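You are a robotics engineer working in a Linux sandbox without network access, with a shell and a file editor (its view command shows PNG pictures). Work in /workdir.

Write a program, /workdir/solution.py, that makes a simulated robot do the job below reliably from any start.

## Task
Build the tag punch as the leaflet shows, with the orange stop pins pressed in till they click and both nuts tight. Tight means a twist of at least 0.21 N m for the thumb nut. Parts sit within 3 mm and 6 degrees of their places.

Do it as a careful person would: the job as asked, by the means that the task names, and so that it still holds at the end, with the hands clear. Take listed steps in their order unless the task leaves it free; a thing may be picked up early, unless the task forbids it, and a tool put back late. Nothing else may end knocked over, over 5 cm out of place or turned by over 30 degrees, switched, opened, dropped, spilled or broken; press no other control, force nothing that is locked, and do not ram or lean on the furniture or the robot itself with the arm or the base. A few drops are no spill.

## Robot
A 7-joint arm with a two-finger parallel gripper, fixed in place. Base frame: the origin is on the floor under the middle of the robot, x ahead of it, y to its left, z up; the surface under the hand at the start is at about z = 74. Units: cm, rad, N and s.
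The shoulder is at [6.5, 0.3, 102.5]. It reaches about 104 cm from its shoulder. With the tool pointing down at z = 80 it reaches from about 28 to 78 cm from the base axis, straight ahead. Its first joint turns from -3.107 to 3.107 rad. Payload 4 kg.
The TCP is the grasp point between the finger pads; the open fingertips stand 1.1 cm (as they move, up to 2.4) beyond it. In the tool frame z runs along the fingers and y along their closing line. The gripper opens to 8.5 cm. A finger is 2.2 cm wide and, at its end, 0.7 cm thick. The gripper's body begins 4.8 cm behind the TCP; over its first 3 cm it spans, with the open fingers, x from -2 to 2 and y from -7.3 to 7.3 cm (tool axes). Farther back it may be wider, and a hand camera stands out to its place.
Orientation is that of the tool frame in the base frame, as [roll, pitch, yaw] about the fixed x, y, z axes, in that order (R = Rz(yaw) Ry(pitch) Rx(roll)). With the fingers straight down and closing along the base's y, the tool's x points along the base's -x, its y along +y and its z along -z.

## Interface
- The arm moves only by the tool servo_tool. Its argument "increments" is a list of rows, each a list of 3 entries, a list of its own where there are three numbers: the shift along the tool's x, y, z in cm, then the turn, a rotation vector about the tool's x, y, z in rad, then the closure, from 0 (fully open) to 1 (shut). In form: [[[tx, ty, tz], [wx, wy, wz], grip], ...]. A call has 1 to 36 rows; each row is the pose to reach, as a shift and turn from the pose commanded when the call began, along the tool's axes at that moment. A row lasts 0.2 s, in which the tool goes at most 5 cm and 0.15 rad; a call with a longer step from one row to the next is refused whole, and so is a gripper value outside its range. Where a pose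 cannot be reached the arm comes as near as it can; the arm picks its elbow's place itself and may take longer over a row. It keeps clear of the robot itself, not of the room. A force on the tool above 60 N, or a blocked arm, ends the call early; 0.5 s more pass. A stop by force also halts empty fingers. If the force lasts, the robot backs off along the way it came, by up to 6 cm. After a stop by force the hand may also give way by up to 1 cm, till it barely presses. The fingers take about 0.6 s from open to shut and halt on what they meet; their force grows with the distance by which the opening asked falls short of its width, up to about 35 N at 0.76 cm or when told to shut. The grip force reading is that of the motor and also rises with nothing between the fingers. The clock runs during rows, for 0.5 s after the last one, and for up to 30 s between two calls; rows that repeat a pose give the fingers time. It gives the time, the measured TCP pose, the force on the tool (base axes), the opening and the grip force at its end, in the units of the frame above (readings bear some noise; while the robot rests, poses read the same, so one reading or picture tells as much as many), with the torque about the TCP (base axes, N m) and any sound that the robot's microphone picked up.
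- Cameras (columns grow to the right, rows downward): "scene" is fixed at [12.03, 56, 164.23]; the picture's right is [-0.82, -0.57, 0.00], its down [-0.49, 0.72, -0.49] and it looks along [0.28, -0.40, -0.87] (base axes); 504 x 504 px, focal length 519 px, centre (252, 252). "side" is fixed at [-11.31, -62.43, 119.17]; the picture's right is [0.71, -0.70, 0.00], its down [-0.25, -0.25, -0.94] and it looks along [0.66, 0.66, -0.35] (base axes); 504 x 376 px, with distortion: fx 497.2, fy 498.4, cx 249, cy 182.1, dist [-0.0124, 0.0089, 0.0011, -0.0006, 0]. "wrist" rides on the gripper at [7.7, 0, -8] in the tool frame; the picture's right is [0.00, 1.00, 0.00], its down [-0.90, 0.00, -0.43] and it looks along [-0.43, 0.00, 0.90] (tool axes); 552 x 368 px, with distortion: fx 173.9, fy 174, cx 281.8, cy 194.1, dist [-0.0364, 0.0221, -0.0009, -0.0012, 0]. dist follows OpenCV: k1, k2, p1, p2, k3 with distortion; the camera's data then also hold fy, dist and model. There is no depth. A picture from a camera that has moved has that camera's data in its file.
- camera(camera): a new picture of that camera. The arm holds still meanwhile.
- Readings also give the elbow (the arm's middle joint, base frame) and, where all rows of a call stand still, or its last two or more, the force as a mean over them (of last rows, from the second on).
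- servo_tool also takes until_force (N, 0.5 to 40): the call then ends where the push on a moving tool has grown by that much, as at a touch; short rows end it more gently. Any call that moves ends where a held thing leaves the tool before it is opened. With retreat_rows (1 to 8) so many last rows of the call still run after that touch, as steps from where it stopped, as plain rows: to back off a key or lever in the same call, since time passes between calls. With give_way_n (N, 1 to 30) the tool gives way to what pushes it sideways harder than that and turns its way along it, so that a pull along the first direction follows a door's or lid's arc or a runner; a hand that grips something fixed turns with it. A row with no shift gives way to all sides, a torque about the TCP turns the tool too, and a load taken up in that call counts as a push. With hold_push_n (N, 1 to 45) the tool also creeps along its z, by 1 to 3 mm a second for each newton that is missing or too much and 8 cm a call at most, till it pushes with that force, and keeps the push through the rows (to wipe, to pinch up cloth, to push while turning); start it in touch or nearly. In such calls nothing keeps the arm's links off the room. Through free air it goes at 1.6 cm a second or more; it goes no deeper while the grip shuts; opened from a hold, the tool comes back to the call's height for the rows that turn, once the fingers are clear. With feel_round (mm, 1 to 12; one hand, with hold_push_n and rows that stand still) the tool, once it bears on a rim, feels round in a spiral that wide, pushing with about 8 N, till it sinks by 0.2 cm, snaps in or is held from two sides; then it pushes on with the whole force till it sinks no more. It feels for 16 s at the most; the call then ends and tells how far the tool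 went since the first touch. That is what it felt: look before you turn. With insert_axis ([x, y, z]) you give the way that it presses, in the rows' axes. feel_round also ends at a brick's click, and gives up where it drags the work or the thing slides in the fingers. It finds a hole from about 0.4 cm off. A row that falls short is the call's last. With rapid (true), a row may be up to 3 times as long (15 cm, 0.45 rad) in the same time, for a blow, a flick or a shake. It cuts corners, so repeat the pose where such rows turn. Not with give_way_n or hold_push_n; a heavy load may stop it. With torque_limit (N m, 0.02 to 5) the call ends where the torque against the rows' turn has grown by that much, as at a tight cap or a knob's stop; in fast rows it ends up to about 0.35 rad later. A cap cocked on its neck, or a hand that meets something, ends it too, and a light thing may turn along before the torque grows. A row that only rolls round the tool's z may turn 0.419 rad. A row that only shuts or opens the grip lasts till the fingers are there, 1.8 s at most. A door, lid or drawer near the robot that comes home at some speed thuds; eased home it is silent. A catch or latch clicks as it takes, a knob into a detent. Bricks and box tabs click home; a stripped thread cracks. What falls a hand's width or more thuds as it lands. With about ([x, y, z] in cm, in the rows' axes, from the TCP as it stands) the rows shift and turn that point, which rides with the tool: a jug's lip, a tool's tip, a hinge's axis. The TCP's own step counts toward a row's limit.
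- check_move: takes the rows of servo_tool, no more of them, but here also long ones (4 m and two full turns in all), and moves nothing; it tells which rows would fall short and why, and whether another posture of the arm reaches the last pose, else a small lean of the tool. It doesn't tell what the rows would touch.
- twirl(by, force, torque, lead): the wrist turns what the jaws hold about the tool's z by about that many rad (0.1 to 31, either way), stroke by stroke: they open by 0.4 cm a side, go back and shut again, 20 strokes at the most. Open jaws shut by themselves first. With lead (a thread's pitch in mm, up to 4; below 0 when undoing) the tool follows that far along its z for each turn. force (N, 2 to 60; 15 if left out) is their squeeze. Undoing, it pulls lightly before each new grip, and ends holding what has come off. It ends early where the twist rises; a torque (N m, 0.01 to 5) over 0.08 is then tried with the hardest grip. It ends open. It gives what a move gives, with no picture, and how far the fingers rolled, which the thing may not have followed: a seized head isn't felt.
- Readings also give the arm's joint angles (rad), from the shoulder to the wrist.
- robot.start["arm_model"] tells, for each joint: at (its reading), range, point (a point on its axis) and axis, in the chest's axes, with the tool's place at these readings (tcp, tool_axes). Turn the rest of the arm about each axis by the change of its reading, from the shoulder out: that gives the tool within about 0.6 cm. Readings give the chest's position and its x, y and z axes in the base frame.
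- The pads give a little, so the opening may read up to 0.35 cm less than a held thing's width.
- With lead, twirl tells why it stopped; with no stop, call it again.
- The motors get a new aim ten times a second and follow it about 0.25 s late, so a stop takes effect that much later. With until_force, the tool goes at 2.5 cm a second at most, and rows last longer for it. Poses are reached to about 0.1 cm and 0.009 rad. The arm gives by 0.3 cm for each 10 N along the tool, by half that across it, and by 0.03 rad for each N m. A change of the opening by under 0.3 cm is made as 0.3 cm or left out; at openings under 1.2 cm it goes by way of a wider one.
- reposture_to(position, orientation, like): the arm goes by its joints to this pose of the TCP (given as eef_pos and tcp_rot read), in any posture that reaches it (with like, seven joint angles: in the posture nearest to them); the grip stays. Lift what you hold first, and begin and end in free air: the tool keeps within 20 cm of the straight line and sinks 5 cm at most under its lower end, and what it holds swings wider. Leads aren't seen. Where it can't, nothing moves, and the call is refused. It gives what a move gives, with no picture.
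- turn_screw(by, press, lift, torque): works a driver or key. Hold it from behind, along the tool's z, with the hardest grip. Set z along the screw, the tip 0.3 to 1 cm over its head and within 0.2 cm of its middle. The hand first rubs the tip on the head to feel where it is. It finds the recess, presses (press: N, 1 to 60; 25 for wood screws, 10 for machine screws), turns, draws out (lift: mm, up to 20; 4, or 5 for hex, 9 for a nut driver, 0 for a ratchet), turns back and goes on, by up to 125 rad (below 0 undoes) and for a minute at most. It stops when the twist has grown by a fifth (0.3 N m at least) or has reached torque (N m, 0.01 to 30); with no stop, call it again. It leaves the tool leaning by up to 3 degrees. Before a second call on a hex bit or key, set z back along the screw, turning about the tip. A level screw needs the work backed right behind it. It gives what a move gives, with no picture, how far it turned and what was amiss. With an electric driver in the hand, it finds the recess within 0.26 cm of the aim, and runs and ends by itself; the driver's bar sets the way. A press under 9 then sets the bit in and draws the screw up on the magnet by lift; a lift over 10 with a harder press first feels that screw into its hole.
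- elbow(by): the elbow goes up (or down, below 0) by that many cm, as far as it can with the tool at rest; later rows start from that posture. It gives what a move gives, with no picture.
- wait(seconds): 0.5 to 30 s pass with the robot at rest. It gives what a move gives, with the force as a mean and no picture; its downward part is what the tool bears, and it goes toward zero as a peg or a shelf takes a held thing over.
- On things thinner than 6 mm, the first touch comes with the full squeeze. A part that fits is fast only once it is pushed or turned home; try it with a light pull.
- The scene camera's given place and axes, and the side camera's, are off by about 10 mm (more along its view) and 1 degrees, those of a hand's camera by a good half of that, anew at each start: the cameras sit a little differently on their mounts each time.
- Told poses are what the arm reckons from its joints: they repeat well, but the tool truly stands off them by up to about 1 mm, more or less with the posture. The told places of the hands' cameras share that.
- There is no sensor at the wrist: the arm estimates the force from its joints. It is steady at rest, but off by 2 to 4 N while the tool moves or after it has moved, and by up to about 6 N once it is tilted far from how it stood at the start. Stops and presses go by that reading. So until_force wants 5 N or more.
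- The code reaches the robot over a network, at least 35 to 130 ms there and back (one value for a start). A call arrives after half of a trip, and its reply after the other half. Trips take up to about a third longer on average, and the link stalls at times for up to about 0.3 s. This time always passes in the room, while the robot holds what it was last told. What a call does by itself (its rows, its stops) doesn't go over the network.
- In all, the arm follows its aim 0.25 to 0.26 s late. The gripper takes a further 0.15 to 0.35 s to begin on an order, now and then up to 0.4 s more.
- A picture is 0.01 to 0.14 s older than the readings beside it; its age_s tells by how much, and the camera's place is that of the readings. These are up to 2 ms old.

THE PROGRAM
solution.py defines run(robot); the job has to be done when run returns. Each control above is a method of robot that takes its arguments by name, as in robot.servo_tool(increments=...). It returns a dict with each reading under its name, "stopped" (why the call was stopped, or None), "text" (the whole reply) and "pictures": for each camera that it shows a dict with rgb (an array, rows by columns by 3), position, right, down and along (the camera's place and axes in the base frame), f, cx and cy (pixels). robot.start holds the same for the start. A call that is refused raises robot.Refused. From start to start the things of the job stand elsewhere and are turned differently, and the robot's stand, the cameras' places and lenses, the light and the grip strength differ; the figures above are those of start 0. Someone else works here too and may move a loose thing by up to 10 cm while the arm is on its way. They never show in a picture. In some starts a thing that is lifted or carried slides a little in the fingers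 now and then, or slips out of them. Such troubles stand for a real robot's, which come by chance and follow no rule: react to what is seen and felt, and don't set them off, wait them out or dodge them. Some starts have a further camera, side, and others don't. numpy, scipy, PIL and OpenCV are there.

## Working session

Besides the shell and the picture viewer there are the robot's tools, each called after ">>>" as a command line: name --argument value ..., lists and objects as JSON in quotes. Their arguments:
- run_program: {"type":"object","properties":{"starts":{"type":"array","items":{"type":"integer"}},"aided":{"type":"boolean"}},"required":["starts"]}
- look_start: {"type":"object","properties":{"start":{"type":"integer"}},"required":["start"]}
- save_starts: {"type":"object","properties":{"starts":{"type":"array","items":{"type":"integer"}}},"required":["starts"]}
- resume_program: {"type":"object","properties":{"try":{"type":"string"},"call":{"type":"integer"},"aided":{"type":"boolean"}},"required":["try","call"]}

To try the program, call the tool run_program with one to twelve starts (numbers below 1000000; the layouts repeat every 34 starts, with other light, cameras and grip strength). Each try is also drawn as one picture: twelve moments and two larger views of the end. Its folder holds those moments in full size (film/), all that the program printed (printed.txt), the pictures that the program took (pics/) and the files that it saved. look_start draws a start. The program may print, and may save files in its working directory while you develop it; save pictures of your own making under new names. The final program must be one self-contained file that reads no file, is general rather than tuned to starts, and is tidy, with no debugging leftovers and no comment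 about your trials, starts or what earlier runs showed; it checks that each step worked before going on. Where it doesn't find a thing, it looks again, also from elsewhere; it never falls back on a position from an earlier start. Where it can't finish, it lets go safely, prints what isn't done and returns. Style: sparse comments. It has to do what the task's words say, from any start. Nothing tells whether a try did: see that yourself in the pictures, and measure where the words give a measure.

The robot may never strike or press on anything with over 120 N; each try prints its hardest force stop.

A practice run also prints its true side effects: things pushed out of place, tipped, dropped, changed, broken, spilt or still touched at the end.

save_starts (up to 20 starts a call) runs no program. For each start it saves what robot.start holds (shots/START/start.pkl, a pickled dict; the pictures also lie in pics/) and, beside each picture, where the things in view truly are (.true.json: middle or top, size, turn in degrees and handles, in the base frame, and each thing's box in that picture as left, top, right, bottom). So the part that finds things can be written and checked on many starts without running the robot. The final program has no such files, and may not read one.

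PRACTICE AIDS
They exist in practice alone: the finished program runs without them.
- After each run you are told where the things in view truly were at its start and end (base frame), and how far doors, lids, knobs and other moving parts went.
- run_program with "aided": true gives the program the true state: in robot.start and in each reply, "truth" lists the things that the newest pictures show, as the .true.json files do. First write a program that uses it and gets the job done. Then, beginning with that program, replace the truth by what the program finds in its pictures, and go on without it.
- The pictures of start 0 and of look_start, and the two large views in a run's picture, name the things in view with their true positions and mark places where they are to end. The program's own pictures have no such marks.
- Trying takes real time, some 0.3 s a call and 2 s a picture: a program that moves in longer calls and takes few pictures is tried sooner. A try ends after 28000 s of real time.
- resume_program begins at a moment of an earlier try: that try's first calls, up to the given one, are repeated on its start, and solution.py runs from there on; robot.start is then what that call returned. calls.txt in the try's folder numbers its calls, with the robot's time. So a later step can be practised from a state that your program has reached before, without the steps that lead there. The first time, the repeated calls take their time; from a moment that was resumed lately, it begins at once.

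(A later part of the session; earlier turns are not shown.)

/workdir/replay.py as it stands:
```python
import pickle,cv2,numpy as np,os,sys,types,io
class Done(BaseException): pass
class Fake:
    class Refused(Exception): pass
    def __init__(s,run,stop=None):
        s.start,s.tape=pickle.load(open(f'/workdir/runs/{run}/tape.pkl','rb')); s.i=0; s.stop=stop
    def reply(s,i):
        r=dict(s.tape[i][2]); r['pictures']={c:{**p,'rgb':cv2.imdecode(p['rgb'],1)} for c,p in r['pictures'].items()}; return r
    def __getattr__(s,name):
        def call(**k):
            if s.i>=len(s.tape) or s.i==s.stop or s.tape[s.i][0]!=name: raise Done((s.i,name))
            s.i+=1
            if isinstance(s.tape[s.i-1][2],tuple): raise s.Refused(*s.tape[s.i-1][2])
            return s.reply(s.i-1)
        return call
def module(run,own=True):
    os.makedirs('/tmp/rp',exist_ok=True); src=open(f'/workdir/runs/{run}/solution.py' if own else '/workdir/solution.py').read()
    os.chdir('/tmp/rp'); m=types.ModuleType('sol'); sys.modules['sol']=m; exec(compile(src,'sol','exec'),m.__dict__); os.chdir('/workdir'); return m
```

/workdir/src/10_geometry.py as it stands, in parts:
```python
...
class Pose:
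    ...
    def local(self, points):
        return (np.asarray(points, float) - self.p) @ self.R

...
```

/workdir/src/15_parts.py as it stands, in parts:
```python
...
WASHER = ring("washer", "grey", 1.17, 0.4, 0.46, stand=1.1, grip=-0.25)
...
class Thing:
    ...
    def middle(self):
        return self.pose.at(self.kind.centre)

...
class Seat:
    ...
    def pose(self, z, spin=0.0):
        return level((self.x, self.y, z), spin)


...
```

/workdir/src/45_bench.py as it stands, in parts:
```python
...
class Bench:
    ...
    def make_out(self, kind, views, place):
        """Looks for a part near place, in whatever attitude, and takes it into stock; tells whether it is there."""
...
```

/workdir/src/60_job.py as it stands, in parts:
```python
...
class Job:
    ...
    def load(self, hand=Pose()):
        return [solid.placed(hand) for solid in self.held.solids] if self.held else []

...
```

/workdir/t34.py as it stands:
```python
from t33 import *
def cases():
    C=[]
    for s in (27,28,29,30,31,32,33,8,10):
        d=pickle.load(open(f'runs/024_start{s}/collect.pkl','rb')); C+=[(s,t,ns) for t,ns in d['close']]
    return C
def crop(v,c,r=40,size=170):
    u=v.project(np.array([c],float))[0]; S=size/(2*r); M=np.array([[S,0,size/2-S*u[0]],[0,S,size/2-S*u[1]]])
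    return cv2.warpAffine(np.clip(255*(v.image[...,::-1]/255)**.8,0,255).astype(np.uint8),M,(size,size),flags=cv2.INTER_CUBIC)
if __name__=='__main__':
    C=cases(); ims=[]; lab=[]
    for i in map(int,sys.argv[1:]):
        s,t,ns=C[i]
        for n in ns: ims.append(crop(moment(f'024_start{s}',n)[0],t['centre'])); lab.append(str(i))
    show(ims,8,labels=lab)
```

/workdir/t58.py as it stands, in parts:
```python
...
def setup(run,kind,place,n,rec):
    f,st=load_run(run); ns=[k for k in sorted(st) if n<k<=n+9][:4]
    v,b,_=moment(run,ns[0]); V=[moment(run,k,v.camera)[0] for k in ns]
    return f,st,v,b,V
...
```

```bash
cd /workdir; cat src/45_bench.py; cat dev.py dev_quick.py dev_drops.py
```

```text
# ---------------------------------------------------------------- what stands on the table

FIXED = 1e-3
WIDE = (8, 6, 4, 3, 2, 1.5, 1.5)
ROLLING = [FIXED, 0.3, 0.3, 0.1, FIXED, FIXED]


def solids_of(things):
    return [solid for thing in things for solid in thing.solids]


def settle(kind, pose, views, others):
    """Fits a part that rests near this pose. A plate may lie aslant."""
    if kind.round:
        return fit(kind, pose, views, [0.3, 0.3, 0.01, FIXED, FIXED, FIXED], others, (2, 1.5, 1.5))
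    best = fit(kind, pose, views, [0.5, 0.5, 0.05, FIXED, FIXED, 0.04], others, WIDE[2:])
    if kind.stand and 0.2 < best[1] < (0.75 if kind.plain else 0.97):
        for roll, pitch in [(roll, pitch) for roll in (0, -0.3, 0.3) for pitch in (0, -0.09, 0.09)]:
            guess = level((*best[0].p[:2], TABLE + 0.6), best[0].yaw) * Pose(R=turn([roll, pitch, 0]))
            tried = fit(kind, guess, views, [0.5, 0.5, 0.6, 0.2, 0.06, 0.04], others, WIDE[1:])
            if tried[1] > best[1] + 0.02:
                best = tried
            if best[1] > 0.97:
                break
    return best


def fit_leaflet(guesses, views):
    best = guesses[0], 0.0
    for guess in guesses:
        best = max(best, fit(LEAFLET, guess, views, [1, 0.5, 0.5, 0.02, FIXED, 0.03], (), WIDE), key=lambda entry: entry[1])
        if best[1] > 0.75:
            break
    note("leaflet %.2f" % best[1], best[0].p.round(1), round(best[0].yaw, 2))  #D
    return Thing(LEAFLET, best[0])


def attitudes(kind, yaw):
    """The ways in which a part may have come to rest."""
    if not kind.round:
        return [turn(yaw * UP) @ turn([roll, pitch, 0])
                for roll in (0, -0.3, 0.3, -0.6, 0.6) for pitch in (0, -0.1, 0.1, -0.2, 0.2)]
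    rings = ((0, 1), (0.45, 6), (1.0, 8), (1.5, 10)) if kind.reversible else ((0, 1), (0.3, 5), (1.45, 16), (1.9, 8), (np.pi, 1))
    return [turn(2 * np.pi * k / count * UP) @ turn([0, tilt, 0]) for tilt, count in rings for k in range(count)]


def plain_rest(kind, pose):
    """The upright pose, or the one lying on the bare table, that a round part's pose is close to, and its slack."""
    x, y, z = middle = pose.at(kind.centre)
    axis = pose.R[:, 2]
    if axis[2] > 0.95:
        on_table = z - kind.centre[2] < TABLE + 0.25
        yield Pose((x, y, TABLE) if on_table else middle - kind.centre), [0.3, 0.3, FIXED if on_table else 0.2] + [FIXED] * 3
    elif abs(axis[2]) < 0.35 and z < TABLE + kind.width / 2 + 0.7:
        yield kind.lying(np.arctan2(axis[1], axis[0])).moved((x, y, TABLE)), ROLLING


def tumble(kind, guesses, views, others):
    """Fits a part freely from each of these guesses; gives the best pose, and how well it is borne out."""
    free = [0.5, 0.5, 0.5] + ([0.4, 0.4, FIXED] if kind.round else [0.2, 0.08, 0.05])

    def tried(pose, slack, reaches=(3, 2, 1.5, 1.5)):
        pose, support = fit(kind, pose, views, slack, others, reaches, kind.centre)
        sunk = TABLE - min(solid.placed(pose).skin(0.5)[:, 2].min() for solid in kind.solids)
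        return support * min(1.0, 0.4 + likeness(kind, pose, views, others)) - max(sunk - 0.15, 0), pose

    first = sorted((tried(pose, free, (5, 3) if kind.round else WIDE[:4]) for pose in guesses), key=score_of)[::-1]
    support, pose = max((tried(pose, free) for _, pose in first[:5]), key=score_of)
    if kind.reversible and pose.R[2, 2] < 0:
        pose = pose * kind.flip
    # Where it fits nearly as well, a round part is taken to stand upright, or to lie on the bare table.
    starts = [pose] + [guess for guess in guesses if kind is PUNCH and guess.tilt > 1]
    plain = [tried(*rest) for start in starts if kind.round for rest in plain_rest(kind, start)]
    if plain:
        plain_support, plain_pose = max(plain, key=score_of)
        if plain_support > support - (0.15 if kind is PUNCH else 0.08) or pose.R[2, 2] > 0.998:
            return max(support, plain_support), plain_pose
    return support, pose


def in_the_open(punch, views):
    """Whether the table shows on both sides of a lying punch's shank."""
    shank, across = punch.at(np.outer(np.arange(0.5, 3.5, 0.5), UP)), 0.7 * unit(np.cross(punch.R[:, 2], UP))
    return all(np.mean([view.sample(view.project(side)[None], view.colours["green"]) for view in views]) > 0.6
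               for side in (shank + across, shank - across))


class Bench:
    def __init__(self):
        self.base = self.leaflet = self.outline = None
        self.loose, self.fitted, self.clutter, self.bare = [], [], np.zeros((0, 3)), []

    def stack(self, base=None):
        return [Thing(part.kind, (base or self.base.pose) * part.pose) for part in self.fitted]

    def things(self, but=None):
        return [thing for thing in [self.base, self.leaflet, *self.stack(), *self.loose] if thing is not but]

    def screens(self, near, but=None):
        """The solids that may hide a part at this place."""
        return solids_of(thing for thing in self.things(but) if apart(thing.middle, near) < 22)

    def obstacles(self, but=None):
        """What the hand has to keep clear of; not the part that it is to take, nor the rack right under that."""
        floor = lowest(but.kind.solids, but.pose) + 0.2 if but else TABLE
        return Obstacles(self.things(but), self.clutter[self.clutter[:, 2] > floor] + 0.2 * UP)

    def lay_out(self, views):
        """Finds the table top, the leaflet and the base; at first the base also serves to calibrate the camera."""
        plan = Plan(views, (35, 10), 85, 0.5)
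        self.outline, leaflets = plan.table(), plan.leaflets()
        plan = Plan(views, (35, 10), 85, 0.5, Thing(LEAFLET, leaflets[0]).solids)
        guesses = [level(pose.at(BASE.centre * (1, 1, 0)), pose.yaw + flip) * Pose(BASE.centre * (-1, -1, 0))
                   for _, pose in plan.peaks(BASE, Pose(), plan.mask(self.outline), 5) for flip in (0, np.pi)]
        if self.base:
            guesses = [self.base.pose] + [pose for pose in guesses if apart(pose.p, self.base.pose.p) < 16
                                          and angle_between(pose, self.base.pose) < np.pi / 2]
        camera = views[0].camera
        mount, found = camera.mount, []
        for guess in guesses:
            camera.mount = mount
            found.append((*fit(BASE, guess, views, [0.5, 0.5, 0.01, FIXED, FIXED, 0.03], solids_of(self.stack(guess)),
                               WIDE, calibrate=not self.base), camera.mount))
        pose, support, camera.mount = max(found, key=lambda entry: entry[1])
        note("base", [round(entry[1], 2) for entry in found], pose.p, round(pose.yaw, 3))  #D
        if support < (0.5 if self.base else 0.65):
            camera.mount = mount
            raise Setback("the base is not to be seen")
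        self.base = Thing(BASE, level((*pose.p[:2], TABLE), pose.yaw))
        self.leaflet = fit_leaflet(leaflets, views)

    def take_stock(self, views, kinds):
        """Finds these loose parts where they stand as laid out, the large ones first, and what else lies about."""
        self.loose, self.outline = [], Plan(views, (35, 10), 85, 0.5).table()
        self.leaflet = fit_leaflet([self.leaflet.pose], views)
        coarse, fine = (Plan(views, self.base.pose.p, 64, step, self.leaflet.solids) for step in (0.4, 0.25))
        self.bare = coarse.bare_places(self.outline)
        kinds = [BLOCK, STAND] + kinds
        for kind in sorted(dict.fromkeys(kinds), key=lambda kind: kind.round):
            plan, count = fine if kind.round else coarse, kinds.count(kind)
            covered = [thing for thing in [self.base, *self.loose] if thing.kind is not HOLDERS.get(kind)]
            allowed = plan.mask(self.outline) & ~plan.under(covered, 0.3)
            found = []
            for match, pose in plan.peaks(kind, Pose(kind.stand * UP), allowed, count + (7 if kind.round else 1 if kind.stand else 3)):
                if match > 0.25:
                    pose, support = settle(kind, pose, views, self.screens(pose.p))
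                    found.append((support + 0.4 * match, support, pose))
            found.sort(key=lambda entry: -entry[0])
            note("  ", kind.name, *["%.2f/%.2f" % (entry[1], (entry[0] - entry[1]) / 0.4) for entry in found[:count + 1]], end=";")  #D
            self.loose += [Thing(kind, pose) for _, support, pose in found[:count] if support > 0.55]
        self.clutter = np.zeros((0, 3))
        for colour, height in (("wood", 1.2), ("red", 2.4), ("blue", 2.4)):
            shown = (coarse.layer(colour, height)[0] > 0.5) & coarse.mask(self.outline) & ~coarse.under(self.things(), 0.5)
            shown = cv2.morphologyEx(shown.astype(np.uint8), cv2.MORPH_OPEN, np.ones((2, 2))) > 0
            self.clutter = np.vstack([self.clutter, coarse.cells[shown] + height * UP])
        note("clutter", len(self.clutter))  #D

    def patches(self, kind, views, near, span, step, count):
        """Maps what lies about near, without the known things of a part's colour, and finds patches like that part."""
        alike = [thing for thing in self.things() if thing.kind.colour in (kind.colour, "white")
                 or (thing.kind is BASE and kind.colour == "grey")]
        studs = [stud.placed(self.base.pose) for stud in STUDS if kind.colour == "grey"]
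        covers = solids_of(thing for thing in self.stack() if thing.kind.colour != kind.colour)
        plan = Plan(views, near, span, step, solids_of(alike) + studs, covers)
        x, y, _ = np.moveaxis(level(self.leaflet.pose.p, self.leaflet.pose.yaw).local(plan.cells), -1, 0)
        easel = (np.abs(x) < 22.5) & (y > 0)
        return plan.patches(kind, plan.mask(self.outline) & ~easel, plan.under([self.base], 0.5), count)

    def leads(self, kind, views, near):
        """Places where a missing part may lie, the likeliest first."""
        patches = self.patches(kind, views, near, *((48, 0.25, 20) if kind.round else (60, 0.5, 2)))
        found = [(score, pose.at(kind.centre)) for score, pose in patches]
        found.sort(key=lambda entry: apart(entry[1], near) / 80 - entry[0])
        note("leads", *["%.2f%s" % (score, place.round(1)) for score, place in found[:6]])  #D
        return [place for _, place in found]

    def borne(self, thing):
        """Whether a part in this pose would rest on something, and not lie within anything."""
        skin = np.vstack([solid.skin(0.4) for solid in thing.solids])
        others = self.screens(thing.middle)
        blocks = [solid for solid in others if not (solid.round and thing.kind.holes and solid.half[0] < 0.65)]
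        gaps = np.min([skin[:, 2] - TABLE] + [solid.distance(skin) for solid in others], 0)
        props = skin[gaps < 0.35, :2].astype(np.float32)
        steady = len(props) > 0 and cv2.pointPolygonTest(cv2.convexHull(props), thing.middle[:2].tolist(), True) > -1.5
        on_clutter = skin[:, 2].min() < TABLE + 2.9 and thing.solids[0].distance(self.clutter).min(initial=9) < 1.5
        return (steady or on_clutter) and all(solid.distance(thing.middle) > 0 for solid in blocks)

    def crowding(self, things):
        """The other loose parts that lie close to these."""
        return [other for other in self.loose if other.kind not in (things[0].kind, BLOCK, STAND)
                and any(other.solids[0].distance(thing.middle) < 5 for thing in things)]

    def make_out(self, kind, views, place):
        """Looks for a part near place, in whatever attitude, and takes it into stock; tells whether it is there."""
        others, found = self.screens(place), []
        for match, patch in self.patches(kind, views, place, *((8, 0.15, 3) if kind.round else (22, 0.4, 1))):
            middle = patch.at(kind.centre)
            guesses = [Pose(middle, axes) * Pose(-kind.centre) for axes in attitudes(kind, patch.yaw)]
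            if patch.tilt > 1:
                guesses = [patch * Pose(shift * UP) for shift in (0, -0.5, 0.5, -1, 1)]
            support, pose = tumble(kind, guesses, views, others)
            thing, evidence = Thing(kind, pose, tuple(views)), support + 0.5 * match
            note("   made out %.2f" % match, middle.round(1), "-> %.2f" % support, thing.middle.round(2), pose.R[:, 2].round(2), self.borne(thing))  #D
            shown = sum(len(view.edges(kind, pose, others)[0]) for view in views)
            clear = support > 0.6 or evidence > (0.66 if thing.faint and in_the_open(pose, views) else 0.85)
            if shown > 40 and clear and self.borne(thing):
                found.append((evidence, thing))
        if found:
            thing = max(found, key=score_of)[1]
            for view in views: snap(view, kind, thing.pose, others)  #D
            self.loose.append(thing)
            self.clutter = self.clutter[thing.solids[0].distance(self.clutter) > 0.5]
        return bool(found)

    def sighted(self, seat, views, z):
        """The height at which a part is seen at its seat, where it should stand at z; None if it is not there."""
        kind, base = seat.kind, self.base.pose
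        others = solids_of(thing for thing in [self.base, *self.stack()] if thing.kind is not NUT)
        slack = [0.02, 0.02, 0.3, FIXED, FIXED if kind.round else 0.03, 0.003]
        found = fit(kind, base * seat.pose(z), views, slack, others)
        if found[1] < 0.8:
            tried = [fit(kind, base * seat.pose(guess), views, slack, others)
                     for guess in np.arange(z - 0.8, seat.gates[0] + 0.5, 0.4)]
            found = max([found] + tried, key=lambda entry: entry[1] - 0.12 * (entry is not found))
        pose, support = found
        shade = likeness(kind, pose, views, others)
        note("seen[%.2f %.2f %s]" % (support, shade, (base.local(pose.p) - (seat.x, seat.y, z)).round(2)), end=" ")  #D
        snap(views[0], kind, pose, others)  #D
        return base.local(pose.p)[2] if support > max(0.35, 0.68 - 0.5 * shade) and pose.tilt < 0.03 else None

    def filled(self, seat, views):
        """Whether a part is seen in this seat. A pin counts even if it still has to be pressed home."""
        proud = 0.3 * (seat.kind is PIN)
        z = self.sighted(seat, views, seat.z + proud)
        return z is not None and abs(z - seat.z - proud) < 0.27 + proud

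    def refit(self, thing, views):
        """Corrects a loose part's pose by close pictures."""
        kind, others, pose = thing.kind, self.screens(thing.middle, thing), thing.pose
        slack = [0.3, 0.3, 0.005, FIXED, FIXED, FIXED if kind.round else 0.03]
        if thing.rolling:
            slack = ROLLING
        elif thing.fallen:
            slack[2] = 0.3
        elif kind is HEAD_PLATE or (not kind.round and (pose.tilt > 0.02 or thing.views)):
            slack[2:5] = 0.2, 0.1, 0.03
        if not thing.fallen:
            pose = align(kind, pose, views, (0.5, 0.5, 0), others)
        pose, support = fit(kind, pose, views + list(thing.views if thing.fallen else ()), slack, others, pivot=kind.centre)
        note("[%.2f %s]" % (support, (pose.p - thing.pose.p).round(2)), end=" ")  #D
        snap(views[-1], kind, pose, others)  #D
        newest = views[-1:] if len(views[-1].edges(kind, pose, others)[0]) > 20 else views
        support = fit(kind, pose, newest, [0.05, 0.05] + [FIXED] * 4, others, (1.5,))[1]
        # In the hand's shadow a dark part shows hardly any edges, and a shiny one loses its colour.
        if support < (0.25 if thing.faint else 0.42) and likeness(kind, pose, newest, others) < 0.6:
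            raise Setback(f"the {kind.name} is not where it was seen")
        thing.pose = pose

    def refit_base(self, views, load=(), calibrate=False):
        """Corrects the base's pose. One picture may show little of it, so a large shift has to fit much better."""
        others = [Solid(solid.frame, solid.half + 0.2, solid.round)
                  for solid in self.screens(self.base.middle, self.base) + list(load)]
        loose = [0.2, 0.2, 0.003, 1e-4, 1e-4, 0.02]
        slack = loose if len(views) > 1 else [0.05, 0.05, 0.003, 1e-4, 1e-4, 0.002]
        pose, support = fit(BASE, self.base.pose, views, slack, others, calibrate=calibrate)
        if support < 0.6:
            shifted = fit(BASE, self.base.pose, views, loose, others, WIDE[1:])
            if shifted[1] > max(support + 0.2, 0.7):
                pose, support = shifted
        note("base[%.2f %s %.3f]" % (support, self.base.pose.local(pose.p)[:2].round(2), wrap(pose.yaw - self.base.pose.yaw)), end=" ")  #D
        if support < 0.45:
            raise Setback("the base is not where it was seen")
        self.base.pose = pose

# ---- development harness
import pickle as _pickle, traceback as _tb, time as _time
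np.set_printoptions(precision=3, suppress=True, linewidth=170)
_log = open("log.txt", "w"); _snaps = []; _tape = []
def note(*a, **k): print(*a, **k, file=_log, flush=True)
def extra(L):
    return [l[:200] for l in L['text'].split('\n') if l.split(':')[0] not in ('t','eef_pos','tcp_rot','wrist_force','ft_torque','opening','gripper_force','joint angles','elbow','chest position','chest axes') and not l.startswith('joints allow')]
def snap(view, kind, pose, others, size=150, pad=12):
    u = view.project(view.edges(kind, pose, others)[0])
    c = view.project(pose.at(kind.body.frame.p)[None])[0]
    r = int(max(20, np.abs(u - c).max() + pad if len(u) else 0)); S = size / (2 * r)
    M = np.array([[S, 0, size / 2 - S * c[0]], [0, S, size / 2 - S * c[1]]])
    im = cv2.warpAffine(np.clip(255 * (view.image[..., ::-1] / 255) ** .8, 0, 255).astype(np.uint8), M, (size, size), flags=cv2.INTER_CUBIC)
    for w in u @ M[:, :2].T + M[:, 2]:
        if 0 <= w.min() and w.max() < size - 1: im[int(round(w[1])), int(round(w[0]))] = (255, 0, 255)
    cv2.putText(im, str(getattr(view, 'n', '')), (2, 12), 0, .4, (0, 255, 255), 1); _snaps.append(im)
class _Tape:
    def __init__(s, robot): s._r = robot; s.start = robot.start; s.Refused = robot.Refused; s.n = 0
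    def __getattr__(s, name):
        def call(**k):
            inj = False
            if name == 'servo_tool' and _drop[0] is not None and len(k['increments']) > 1:
                rows = k['increments']
                if _drop[0] < len(rows):
                    n = _drop[0]; g = max(0, 1 - (_J[0].arm.opening + 1.6) / 8.5)
                    k = dict(increments=rows[:n] + [[a, b, g] for a, b, _ in (rows + rows[-1:] * 2)[n:n + 3]]); _drop[0] = None; inj = True
                else: _drop[0] -= len(rows)
            try: r = getattr(s._r, name)(**k)
            except s.Refused as e: _tape.append((name, k, e.args)); note("REFUSED", name, e); raise
            if inj: r = dict(r); r['stopped'] = 'injected drop'; r['text'] += '\nleft: injected'; _J[0].arm.closure = g
            keep = dict(r); keep['pictures'] = {c: {**p, 'rgb': cv2.imencode('.png', np.asarray(p['rgb']))[1]} for c, p in r.get('pictures', {}).items()}
            _tape.append((name, k, keep))
            if name != 'camera':
                x = [l for l in extra(r) if l.strip()]
                if any('heard' in l or 'reach' in l or 'left' in l for l in x) or (r['stopped'] and name != 'twirl' and 'until_force' not in k): note('{#%d' % len(_tape), *x, end='} ')
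            return r
        return call
_look = Camera.look
def _look2(self, *a):
    v = _look(self, *a); v.n = len(_tape); j = _J[0]; b = j.bench; P = lambda p: (p.p.copy(), p.R.copy())
    _states[v.n] = dict(mount=P(j.camera.mount), to_hand=P(j.camera.to_hand), base=b.base and P(b.base.pose), leaflet=b.leaflet and P(b.leaflet.pose), outline=b.outline, clutter=b.clutter, held=j.held and (j.held.kind.name, P(j.held.pose)), opening=j.arm.opening, fitted=[(t.kind.name, P(t.pose)) for t in b.fitted], loose=[(t.kind.name, P(t.pose)) for t in b.loose])
    return v
_states = {}; _J = [None]; _drop = [None]; _init = Job.__init__
def _init2(s, r): _J[0] = s; _init(s, r)
Job.__init__ = _init2
Camera.look = _look2
_run = run
def run(robot):
    t0 = _time.time()
    try: _run(_Tape(robot))
    except Exception: note(_tb.format_exc()); print(_tb.format_exc()[-400:])
    finally:
        note('\nEND real %.0f s, calls %d' % (_time.time() - t0, len(_tape)))
        _pickle.dump((robot.start, _tape), open('tape.pkl', 'wb')); _pickle.dump(_snaps, open('snaps.pkl', 'wb')); _pickle.dump(_states, open('states.pkl', 'wb'))
_SIG = {0: [12.03, 56.0, 164.23], 1: [63.21, -36.69, 148.88], 2: [40.22, -23.82, 167.94], 3: [-2.1, 71.96, 163.16], 4: [-16.23, 34.62, 166.87], 5: [66.82, -35.15, 136.95], 6: [37.06, -34.59, 157.76], 7: [69.06, -11.52, 169.62], 8: [-75.62, 57.87, 155.75], 9: [49.82, -29.99, 153.52], 10: [-39.98, 51.31, 139.27], 11: [58.96, -40.76, 188.69], 12: [-35.85, 57.8, 156.79], 13: [62.16, -19.03, 152.54], 14: [11.9, -26.58, 219.37], 15: [25.57, -68.14, 160.15], 16: [10.45, -79.93, 193.23], 17: [15.83, 83.93, 136.41], 18: [50.54, -28.41, 144.36], 19: [55.36, -23.83, 165.42], 20: [57.87, -38.87, 149.35], 21: [-71.19, 60.13, 156.6], 22: [-42.28, 79.11, 176.92], 23: [-48.56, 51.77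, 141.55], 24: [-25.79, 67.01, 157.24], 25: [-36.27, 60.91, 190.57], 26: [-34.83, 65.47, 152.12], 27: [74.1, -50.3, 180.91], 28: [-58.24, 65.25, 167.89], 29: [-19.95, 47.31, 146.68], 30: [-56.57, 74.63, 177.74], 31: [64.25, -39.31, 143.26], 32: [-52.23, 45.64, 160.31], 33: [-35.67, 63.49, 160.92]}
def start_of(robot): return min(_SIG, key=lambda s: np.abs(np.array(_SIG[s]) - robot.start["pictures"]["scene"]["position"]).sum())

Job.tighten = lambda s: None

Job.tighten = lambda s: None
_normal = _run
def _run(robot):
    rng = np.random.default_rng(int(abs(np.sum(robot.start["pictures"]["scene"]["position"])) * 1000) + SEED)
    odds = ODDS
    chosen = {seat for seat in SEATS if rng.random() < odds.get(seat.kind, .2)}
    line, thread, lower = Arm.line, Job.thread, Job.lower_and_open
    def armed(arm, goal, step=2.5, *a, **k):
        job = _J[0]
        if job.held and step == .6 and job.todo[0] in chosen:
            chosen.discard(job.todo[0]); _drop[0] = int(rng.integers(2, 8) if rng.random() < .3 else rng.integers(8, 26)); note('INJECT', _drop[0], end=' ')
        return line(arm, goal, step, *a, **k)
    def disarmed(f):
        def g(*a, **k): _drop[0] = None; return f(*a, **k)
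        return g
    Arm.line, Job.thread, Job.lower_and_open, Job.recover = armed, disarmed(thread), disarmed(lower), disarmed(Job.recover)
    import builtins; said = []; globals()['print'] = lambda *a, **k: builtins.print(*a, **k) if k else said.append(a[0])
    _normal(robot); builtins.print(len(said) - 1, 'setbacks;', said[-1][:60])
SEED, ODDS = 2, {BUTTON: 0, PIN: .25, COLLAR: 0, SPRING: .15, PUNCH: .7, WASHER: .5, NUT: 0, **{k: 0 for k in (DIE_PLATE, STRIPPER, PUNCH_PLATE, HEAD_PLATE)}}
```

```bash
cd /workdir; cat t58.py t60.py xt.py lg2.py; python3 -c "
import pickle,glob
d=pickle.load(open(sorted(glob.glob('shots/*/start.pkl'))[0],'rb'))
import pprint; pprint.pprint(d['arm_model'],width=200); print(d['chest position'], d['joint angles'], d['eef_pos'], d['tcp_rot'])"
```

```text
# replays every search of these runs: make_out + planner
from t23 import *
import xt,re,os
from multiprocessing import Pool
def searches(run):
    t=open(f'runs/{run}/log.txt').read(); kind=None; rec=0; out=[]; L=t.split('\n')
    for i,l in enumerate(L):
        m=re.match(r'([a-z ]+) t\d+ #(\d+) ',l)
        if m and m[1]=='recover': rec=int(m[2])
        elif m: kind=m[1]; rec=int(m[2]) if ' base [' in l else rec
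        m=re.match(r'  search at \[(.*)\] #(\d+)',l)
        if m:
            old=[float(re.search(r'-> (-?[\d.]+)',x)[1]) for x in L[i+1:i+4] if 'made out' in x and x.endswith('True')]
            out.append((run,kind,np.array(m[1].split(),float),int(m[2]),rec,max(old,default=0)))
    return out
def setup(run,kind,place,n,rec):
    f,st=load_run(run); ns=[k for k in sorted(st) if n<k<=n+9][:4]
    v,b,_=moment(run,ns[0]); V=[moment(run,k,v.camera)[0] for k in ns]
    return f,st,v,b,V
def bare(run,st,rec,b,cam):
    sv=[moment(run,k,cam)[0] for k in sorted(st) if k>rec][:14]; sv=[w for w in sv if w.hand.p[2]>105][:10]
    b.bare=Plan(sv,b.base.pose.p,64,.4,b.leaflet.solids).bare_places(b.outline)
def say(pl,th,seat):
    for name,g in (('seat',lambda:pl.to_seat(th,seat)),('up',lambda:pl.to_table(th,False)),('lie',lambda:th.fallen and pl.to_table(th,True))):
        g=g()
        if g: return '%s tilt %.1f lean %.1f%s'%(name,g.hand(th.pose).tilt,np.arcsin(g.hold.R[0,2]),' ENDS' if abs(g.hold.R[1,2])>.7 else '')
    return 'NOGRIP'+str([(o.kind.name,bool(pl.to_table(o,False))) for o in pl.bench.crowding([th])])
def one(a):
    run,name,place,n,rec,old=a; log=[]; xt.note=lambda *a,**k:log.append(' '.join(map(str,a))); xt._tape=[]
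    kind=KIND(name); f,st,v,b,V=setup(run,kind,place,n,rec); t0=time.time()
    if not b.make_out(kind,V,place): return f'{run} #{n} {name} old {old} none' if old>.44 else None
    th=b.loose[-1]
    if not th.fallen and old>.65: return None
    bare(run,st,rec,b,v.camera); done=[t.kind for t in b.fitted]
    seat=[s for s in SEATS if s.kind is kind][min(done.count(kind),sum(s.kind is kind for s in SEATS)-1)]
    l=next(x for x in log if str(th.middle.round(2)) in x)
    return f'{run} #{n} {name} old {old} {l.strip()[8:]} roll {th.rolling} '+say(Planner(Arm(f),b),th,seat)+' %.0fs'%(time.time()-t0)
if __name__=='__main__':
    A=sum((searches(r) for r in sys.argv[1:]),[]); print(len(A))
    with Pool(2) as p:
        for l in p.imap(one,A,4):
            if l: print(l,flush=True)
from xt import *
import re
for run in sys.argv[1:]:
    t=open(f'runs/{run}/log.txt').read(); f,st=load_run(run); arm=Arm(f)
    for m in list(re.finditer(r'\{#(\d+) out of reach[^(]*\((.*?)\)[ }]',t))[:3]:
        n=int(m[1]); before=t[max(0,m.start()-260):m.start()].split('\n')[-2:]
        print(run,n,m[2][:90]); print('     ',re.sub(r'\[[\d.]+ \[.*?\]\] ','',' | '.join(before))[-200:])
        for k in (n-2,n-1):
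            arm.read(f.reply(k)); w=arm.pose.p-30.95*arm.pose.R[:,2]
            print('      polar',np.round(arm.polar(arm.pose.p),2),'z %.0f tilt %.2f twist %.2f wrist r %.0f z %.0f'%(arm.pose.p[2],arm.pose.tilt,arm.twist(arm.pose),arm.polar(w)[1],w[2]),np.round(arm.joints,2),arm.reaches(arm.pose))
import glob,pickle,sys,types
for _f in sorted(glob.glob('/workdir/src/[1-8]*.py')): exec(compile(open(_f).read(),_f,'exec'))
sys.path.insert(0,'/workdir')
note=print
def snap(*a): pass
np.set_printoptions(precision=3,suppress=True,linewidth=170)
def extra(L):
    return [l[:200] for l in L['text'].split('\n') if l.split(':')[0] not in ('t','eef_pos','tcp_rot','wrist_force','ft_torque','opening','gripper_force','joint angles','elbow','chest position','chest axes') and not l.startswith('joints allow')]
def fake_camera(start):
    if not isinstance(start,dict): start=pickle.load(open(f'/workdir/shots/{start}/start.pkl','rb'))
    r=types.SimpleNamespace(start=start); c=Camera(r,Arm(r)); c.hands=[Pose((7.72,-.007,-7.966),np.array([[0,1,0],[-.9026,0,-.4305],[-.4305,0,.9026]]).T).inverse()]; return c
def overlay(view,items,others=(),size=420,pad=10):
    U=[view.project(view.edges(k,p,others)[0]) for k,p in items]; u=np.vstack(U)
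    if not len(u): return np.zeros((50,50,3),np.uint8)
    lo=np.clip(u.min(0)-pad,0,None).astype(int); hi=np.minimum(u.max(0)+pad,[552,368]).astype(int)
    S=min(12,size/max(hi-lo))
    im=np.clip(255*(view.image[lo[1]:hi[1],lo[0]:hi[0],::-1]/255)**.8,0,255).astype(np.uint8)
    im=cv2.resize(im,None,fx=S,fy=S,interpolation=cv2.INTER_CUBIC)
    for w in (u-lo+.5)*S: cv2.circle(im,(int(w[0]),int(w[1])),1,(255,0,255),-1)
    return im
def show(ims,cols=4,out='/workdir/v/o.png',labels=None):
    import mont; mont.mont(ims,out,cols,1,labels)
import replay as _rp
_cache={}
def KIND(name): return next(v for v in globals().values() if isinstance(v,Kind) and v.name==name)
def load_run(run):
    if run not in _cache: _cache[run]=(_rp.Fake(run),pickle.load(open((glob.glob(f'/workdir/runs/{run}/states.pkl')+[f'/workdir/v/st_{run}.pkl'])[0],'rb')))
    return _cache[run]
def moment(run,n,camera=None):
    """view, bench, held as they were when picture n (1-based call) was taken"""
    f,st=load_run(run); e=st[n]
    if camera is None: camera=fake_camera(f.start); camera.hands=[Pose(*e['to_hand'])]; camera.mount=Pose(*e['mount'])
    held=e['held'] and Thing(KIND(e['held'][0]),Pose(*e['held'][1]))
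    v=View(f.reply(n-1)['pictures']['wrist'],camera,e['opening']); v.n=n; v.load=[s.placed(v.hand) for s in held.solids] if held else []
    b=Bench(); b.outline=e['outline']; b.clutter=e['clutter']
    if e['base']: b.base=Thing(BASE,Pose(*e['base'])); b.leaflet=Thing(LEAFLET,Pose(*e['leaflet']))
    b.fitted=[Thing(KIND(k),Pose(*p)) for k,p in e['fitted']]; b.loose=[Thing(KIND(k),Pose(*p)) for k,p in e['loose']]
    return v,b,held
import re,sys
def brief(run,pat):
    t=open(f'/workdir/runs/{run}/log.txt').read()
    out=[]
    for b in re.split(r'\n(?=[a-z ]+ t\d+ #\d+ )',t):
        if not re.search(pat,b[:30]): continue
        if not re.search('SETBACK|set down|search',b): continue
        L=[l for l in b.split('\n') if l.strip() and not (l.startswith('   made out') and (l.endswith('False') or float(re.search(r'-> (-?[\d.]+)',l)[1])<.45))]
        L=[re.sub(r'leads .*','leads',l) for l in L]
        out.append('\n'.join(l[:420] for l in L))
    return '\n'.join(out)
if __name__=='__main__':
    for r in sys.argv[2:]: print('=====',r); print(brief(r,sys.argv[1]))
{'at': [2.06036, -0.80442, 1.38963, 1.627, 0.7922, 1.66051, 2.48727],
 'axis': [[0.0, 0.0, 1.0], [-0.8825, -0.4702, 0.0], [-0.3388, 0.6358, -0.6935], [-0.4798, 0.5173, 0.7086], [-0.7891, -0.6076, -0.0907], [-0.6101, 0.7923, -0.0005], [-0.0011, -0.0003, 1.0]],
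 'point': [[6.0, 0.0, -12.84], [6.47, 0.25, 0.0], [14.16, -12.82, 14.59], [20.99, -25.87, 29.63], [37.13, -12.88, 31.97], [45.47, -6.43, 32.93], [45.48, -6.41, 16.19]],
 'range': [[-3.05433, 3.05433], [-2.19911, 2.19911], [-3.05433, 3.05433], [0.03491, 2.53073], [-3.05433, 3.05433], [-2.04204, 2.04204], [-3.05433, 3.05433]],
 'slides': [False, False, False, False, False, False, False],
 'tcp': [45.5, -6.4, 1.98],
 'tool_axes': [[-1.0, -0.0019, -0.0011], [-0.0019, 1.0, 0.0003], [0.0011, 0.0003, -1.0]]}
[0.01, 0.01, 102.46] [2.061, -0.805, 1.389, 1.627, 0.792, 1.66, 2.487] [45.5, -6.42, 104.46] [-3.142, 0.002, -3.14]
```

```bash
cd /workdir; python3 t60.py 031_start72 031_start62 031_start71 031_start73 2>&1 | cut -c1-260; ls runs | tail -30
```

```text
031_start72 748 row 20: the arm would meet the robot's body; short by 2.0 cm and 0.105 rad
       |   set down at [36.9 22.1 74. ] tilt 0.0 twist -0.7 
      polar [ 0.59 69.78] z 81 tilt 0.06 twist -1.19 wrist r 71 z 112 [ 0.61  1.22  0.18  0.53 -0.22  1.43 -1.1 ] True
      polar [ 0.65 41.06] z 92 tilt 1.23 twist -0.81 wrist r 29 z 103 [ 1.9   0.8   0.66  2.4   1.53  0.77 -3.07] True
031_start72 750 row 4: the arm would meet the robot's body; short by 2.1 cm and 0.052 rad
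      recover t1409 #748  |   set down at [24.1 34.9 74. ] tilt 0.0 twist -0.7 
      polar [ 0.65 41.07] z 93 tilt 1.22 twist -0.81 wrist r 29 z 103 [ 1.9   0.78  0.66  2.39  1.52  0.78 -3.05] True
      polar [ 0.68 40.86] z 93 tilt 1.24 twist -0.79 wrist r 29 z 103 [ 1.94  0.79  0.64  2.4   1.52  0.8  -3.06] True
031_start72 752 row 3: joint 7 at its end (1 is at the shoulder); short by 1.0 cm and 0.122 rad
      recover t1412 #750  |   set down at [24.1 34.9 74. ] tilt 0.0 twist 0.7 
      polar [ 0.68 40.86] z 93 tilt 1.23 twist -0.79 wrist r 29 z 103 [ 1.94  0.79  0.64  2.4   1.52  0.8  -3.05] True
      polar [ 0.68 40.87] z 93 tilt 1.23 twist -0.78 wrist r 29 z 103 [ 1.94  0.79  0.64  2.4   1.52  0.8  -3.05] True
031_start62 501 row 25: joint 6, 7 at its end (1 is at the shoulder); short by 2.2 cm and 0.0 rad
       |   set down at [23.4 42.4 74. ] tilt 0.0 twist -0.7 
      polar [ 0.82 63.74] z 81 tilt 0.22 twist -0.99 wrist r 67 z 111 [ 0.82  1.11  0.25  0.8  -0.4   1.4  -0.77] True
      polar [ 1.21 44.28] z 89 tilt 1.26 twist -0.73 wrist r 30 z 99 [ 1.31  1.14 -0.9   2.33  1.79  2.05 -3.07] True
031_start71 808 row 7: joint 6 at its end (1 is at the shoulder); short by 2.3 cm and 0.017 rad
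       | recover t1447 #806 
      polar [ 0.66 59.88] z 90 tilt 0.35 twist -0.15 wrist r 70 z 119 [ 0.62  1.18 -0.09  0.37  0.03  1.94 -0.15] True
      polar [ 0.66 55.9 ] z 101 tilt 0.33 twist -0.15 wrist r 66 z 131 [ 0.65  0.97  0.06  0.46 -0.09  2.05 -0.12] True
031_start71 886 row 8: joint 6 at its end (1 is at the shoulder); short by 2.5 cm and 0.017 rad
       | recover t1615 #884 
      polar [ 1.14 58.93] z 91 tilt 0.26 twist -1.33 wrist r 67 z 120 [ 1.2   1.02  0.2   0.68 -0.14  1.71 -1.26] True
      polar [ 1.14 56.06] z 106 tilt 0.25 twist -1.33 wrist r 64 z 136 [ 1.17  0.9   0.14  0.44 -0.1   2.05 -1.29] True
031_start71 974 row 23: joint 6, 7 at its end (1 is at the shoulder); short by 0.2 cm and 0.052 rad
       |   set down at [35.8 30.7 74. ] tilt 0.0 twist -0.7 
      polar [ 0.8  43.27] z 81 tilt 0.22 twist -0.01 wrist r 50 z 111 [ 0.79  0.74 -0.01  1.65  0.    0.98 -0.01] True
      polar [ 0.83 41.53] z 93 tilt 1.21 twist -0.69 wrist r 27 z 104 [ 0.9   1.04 -1.03  2.41  1.66  2.04 -3.06] True
031_start73 770 row 25: joint 7 at its end (1 is at the shoulder); short by 0.4 cm and 0.052 rad
       |   set down at [32.8 29.7 74. ] tilt 0.0 twist -0.7 
      polar [ 0.9  38.53] z 81 tilt 0.47 twist 0.17 wrist r 52 z 108 [ 0.81  0.84 -0.22  1.56  0.21  1.24 -0.05] True
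      polar [ 0.87 38.84] z 90 tilt 1.05 twist -0.71 wrist r 25 z 105 [ 0.87  1.07 -1.18  2.46  1.6   2.   -3.06] True
031_start73 1420 row 19: joint 7 at its end (1 is at the shoulder); short by 1.5 cm and 0.122 rad
      INJECT 23  |   set down at [29.6 29.7 74. ] tilt 0.0 twist -0.7 
      polar [ 1.43 42.83] z 81 tilt 0.06 twist -0.78 wrist r 44 z 112 [ 1.34  0.64 -0.08  1.84  0.02  0.7  -0.77] True
      polar [ 1.04 38.25] z 92 tilt 1.10 twist -0.75 wrist r 26 z 106 [ 1.69  0.61 -0.2   2.47  1.56  1.22 -3.06] True
025_start54
025_start55
025_start56
025_start58
025_start60
025_start67
026_start34
026_start35
026_start38
026_start39
026_start40
026_start43
026_start47
026_start50
026_start52
026_start53
026_start57
026_start59
031_start61
031_start62
031_start63
031_start64
031_start65
031_start66
031_start68
031_start69
031_start70
031_start71
031_start72
031_start73
```

```bash
cd /workdir; python3 lg2.py 'washer' 031_start65 | cut -c1-330 | head -40; cat replay.py | head -50
```

```text
===== 031_start65
washer t1731 #959 unwind [0.325, 0.771, -0.991, 1.689, 0.737, 1.066, 0.712]
at [24.2 59.  75.1] lean 0.0/0.0 along 0.0 gap 0.70 twist -0.5 [0.94 [ 0.01 -0.06 -0.  ]] [0.95 [ 0.01 -0.01 -0.  ]] [0.88 [-0.01 -0.    0.  ]] open 2.39 held [-0.03  0.    0.04]
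INJECT 25   spin 4.71 twist -0.1 {#972 heard: thud left: injected} 
  SETBACK #973 the washer slipped out of the fingers ['mean force: [2.54, -1.88, 2.39]']
washer t1818 #1004 leads
  search at [20.2 63.6 75.3] #1005
   made out 0.86 [20.2 63.4 75.2] -> 0.98 [20.25 63.48 75.36] [-0. -0.  1.] True
  search at [34.1 26.7 89.9] #1013
   made out 0.60 [34.  26.8 74.2] -> 0.99 [34.16 26.88 74.2 ] [-0.  0.  1.] True
at [20.3 63.5 75.2] lean 0.0/0.0 along 0.0 gap 0.70 twist -0.6 [1.00 [-0.02 -0.01 -0.  ]] [0.99 [ 0.01  0.01 -0.  ]] [0.92 [ 0.01  0.   -0.  ]] open 2.39 held [0.04 0.   0.03]
  spin 4.71 twist -0.1 hold[0.91 [-0.03  0.03 -0.  ] [ 0.001 -0.01   0.   ] | 0.91 [0.   0.03 0.04] -0.03] base[0.97 [ 0.01 -0.03] -0.001] (0.1 -0.3 -3.7 F2)->10.45 F[ 3. -2.  3.] seen[0.84 0.13 [ 0.02 -0.    0.08]] 
washer t1896 #1042 
  SETBACK #1042 no washer lies where the fingers can take it []
washer t1961 #1072 leads
  search at [34.4 27.1 75.3] #1073
   made out 0.61 [33.9 26.8 74.2] -> 0.99 [34.15 26.86 74.2 ] [ 0. -0.  1.] True
  SETBACK #1081 no washer lies where the fingers can take it []
washer t2051 #1112 leads
  search at [34.2 27.3 75.3] #1113
   made out 0.60 [34.  26.8 74.2] -> 0.98 [34.16 26.89 74.2 ] [-0.  0.  1.] True
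   made out 0.36 [42.1 30.2 79.2] -> 0.51 [42.19 30.63 78.48] [ 0.59 -0.71  0.39] True
  search at [39.4 31.1 86.7] #1121
   made out 0.46 [39.3 31.2 85.7] -> 0.45 [39.6  31.08 85.39] [-0.39 -0.92  0.02] True
   made out 0.46 [31.4 33.2 78.2] -> 0.47 [31.52 33.52 77.28] [-0.73 -0.59  0.34] True
  search at [29.6 43.4 84.2] #1129
   made out 0.43 [25.5 42.  77.7] -> 0.48 [25.43 41.96 77.3 ] [-0.57  0.7   0.42] True
  search at [35.1 41.6 79.2] #1137
  search at [24.6 17.4 77.2] #1145
  search at [28.6 39.1 81.7] #1153
  search at [15.9 27.4 80.2] #1161
  search at [59.1 54.1 79.2] #1169
  SETBACK #1177 no washer lies where the fingers can take it []
washer t2264 #1208 leads
  search at [34.6 26.9 75.3] #1209
   made out 0.60 [34.  26.7 74.2] -> 0.99 [34.16 26.88 74.2 ] [-0. -0.  1.] True
   made out 0.49 [39.2 31.1 85.7] -> 0.55 [39.38 31.16 84.67] [-0.02 -0.82  0.57] True
   made out 0.48 [42.5 30.8 76.2] -> 0.57 [42.61 31.   76.67] [-0.01  0.49  0.87] True
   made out 0.49 [39.2 31.1 85.7] -> 0.55 [39.38 31.16 84.67] [-0.02 -0.82  0.57] True
   made out 0.48 [42.5 30.8 76.2] -> 0.57 [42.61 31.   76.67] [-0.01  0.49  0.87] True
import pickle,cv2,numpy as np,os,sys,types,io
class Done(BaseException): pass
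class Fake:
    class Refused(Exception): pass
    def __init__(s,run,stop=None):
        s.start,s.tape=pickle.load(open(f'/workdir/runs/{run}/tape.pkl','rb')); s.i=0; s.stop=stop
    def reply(s,i):
        r=dict(s.tape[i][2]); r['pictures']={c:{**p,'rgb':cv2.imdecode(p['rgb'],1)} for c,p in r['pictures'].items()}; return r
    def __getattr__(s,name):
        def call(**k):
            if s.i>=len(s.tape) or s.i==s.stop or s.tape[s.i][0]!=name: raise Done((s.i,name))
            s.i+=1
            if isinstance(s.tape[s.i-1][2],tuple): raise s.Refused(*s.tape[s.i-1][2])
            return s.reply(s.i-1)
        return call
def module(run,own=True):
    os.makedirs('/tmp/rp',exist_ok=True); src=open(f'/workdir/runs/{run}/solution.py' if own else '/workdir/solution.py').read()
    os.chdir('/tmp/rp'); m=types.ModuleType('sol'); sys.modules['sol']=m; exec(compile(src,'sol','exec'),m.__dict__); os.chdir('/workdir'); return m
```

```bash
cd /workdir; cat t49.py; python3 t49.py 031_start65:1073-1081:34.2,26.9,74.2:9; python3 - <<'E'
from t58 import *
run='031_start65'
f,st,v,b,V=setup(run,WASHER,np.array([34.4,27.1,75.3]),1073,1042)
b.make_out(WASHER,V,np.array([34.4,27.1,75.3])); th=b.loose[-1]
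print('base',b.base.pose.p,b.base.pose.yaw,b.base.pose.local(th.middle),[ (t.kind.name,t.middle) for t in b.loose])
print(th.pose.p, th.fallen)
c=b.clutter; print(len(c), c[np.linalg.norm(c[:,:2]-th.middle[:2],axis=1)<8])
E
```

```text
from t34 import *
# run:n:x,y,z[:r] crops
ims=[]
for a in sys.argv[1:]:
    run,ns,c,*r=a.split(':'); c=[float(x) for x in c.split(',')]
    f,st=load_run(run); lo,hi=(list(map(int,ns.split('-')))*2)[:2] if '-' not in ns else map(int,ns.split('-'))
    for n in sorted(st):
        if lo<=n<=hi:
            im=crop(moment(run,n)[0],c,float(r[0]) if r else 45,200); cv2.putText(im,str(n),(2,12),0,.45,(0,255,255),1); ims.append(im)
show(ims,8)
   made out 0.62 [34.1 26.8 74.2] -> 0.99 [34.15 26.86 74.2 ] [ 0. -0.  1.] True
   made out 0.47 [39.6 31.6 82.2] -> 0.00 [39.6  31.55 82.2 ] [ 0.81 -0.59  0.07] True
   made out 0.36 [36.6 27.8 80.2] -> 0.39 [36.34 27.95 80.18] [-0.74 -0.62  0.26] False
base [34.454 37.23  74.001] 2.2576651940826467 [-7.829  6.815  0.199] [('pin block', array([43.405, 28.272, 76.215])), ('washer stand', array([22.168, 61.261, 74.24 ])), ('thumb nut', array([26.057, 25.656, 74.747])), ('thumb nut', array([20.657, 43.596, 74.751])), ('washer', array([34.149, 26.855, 74.2  ]))]
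[34.149 26.855 74.   ] False
3053 []
```

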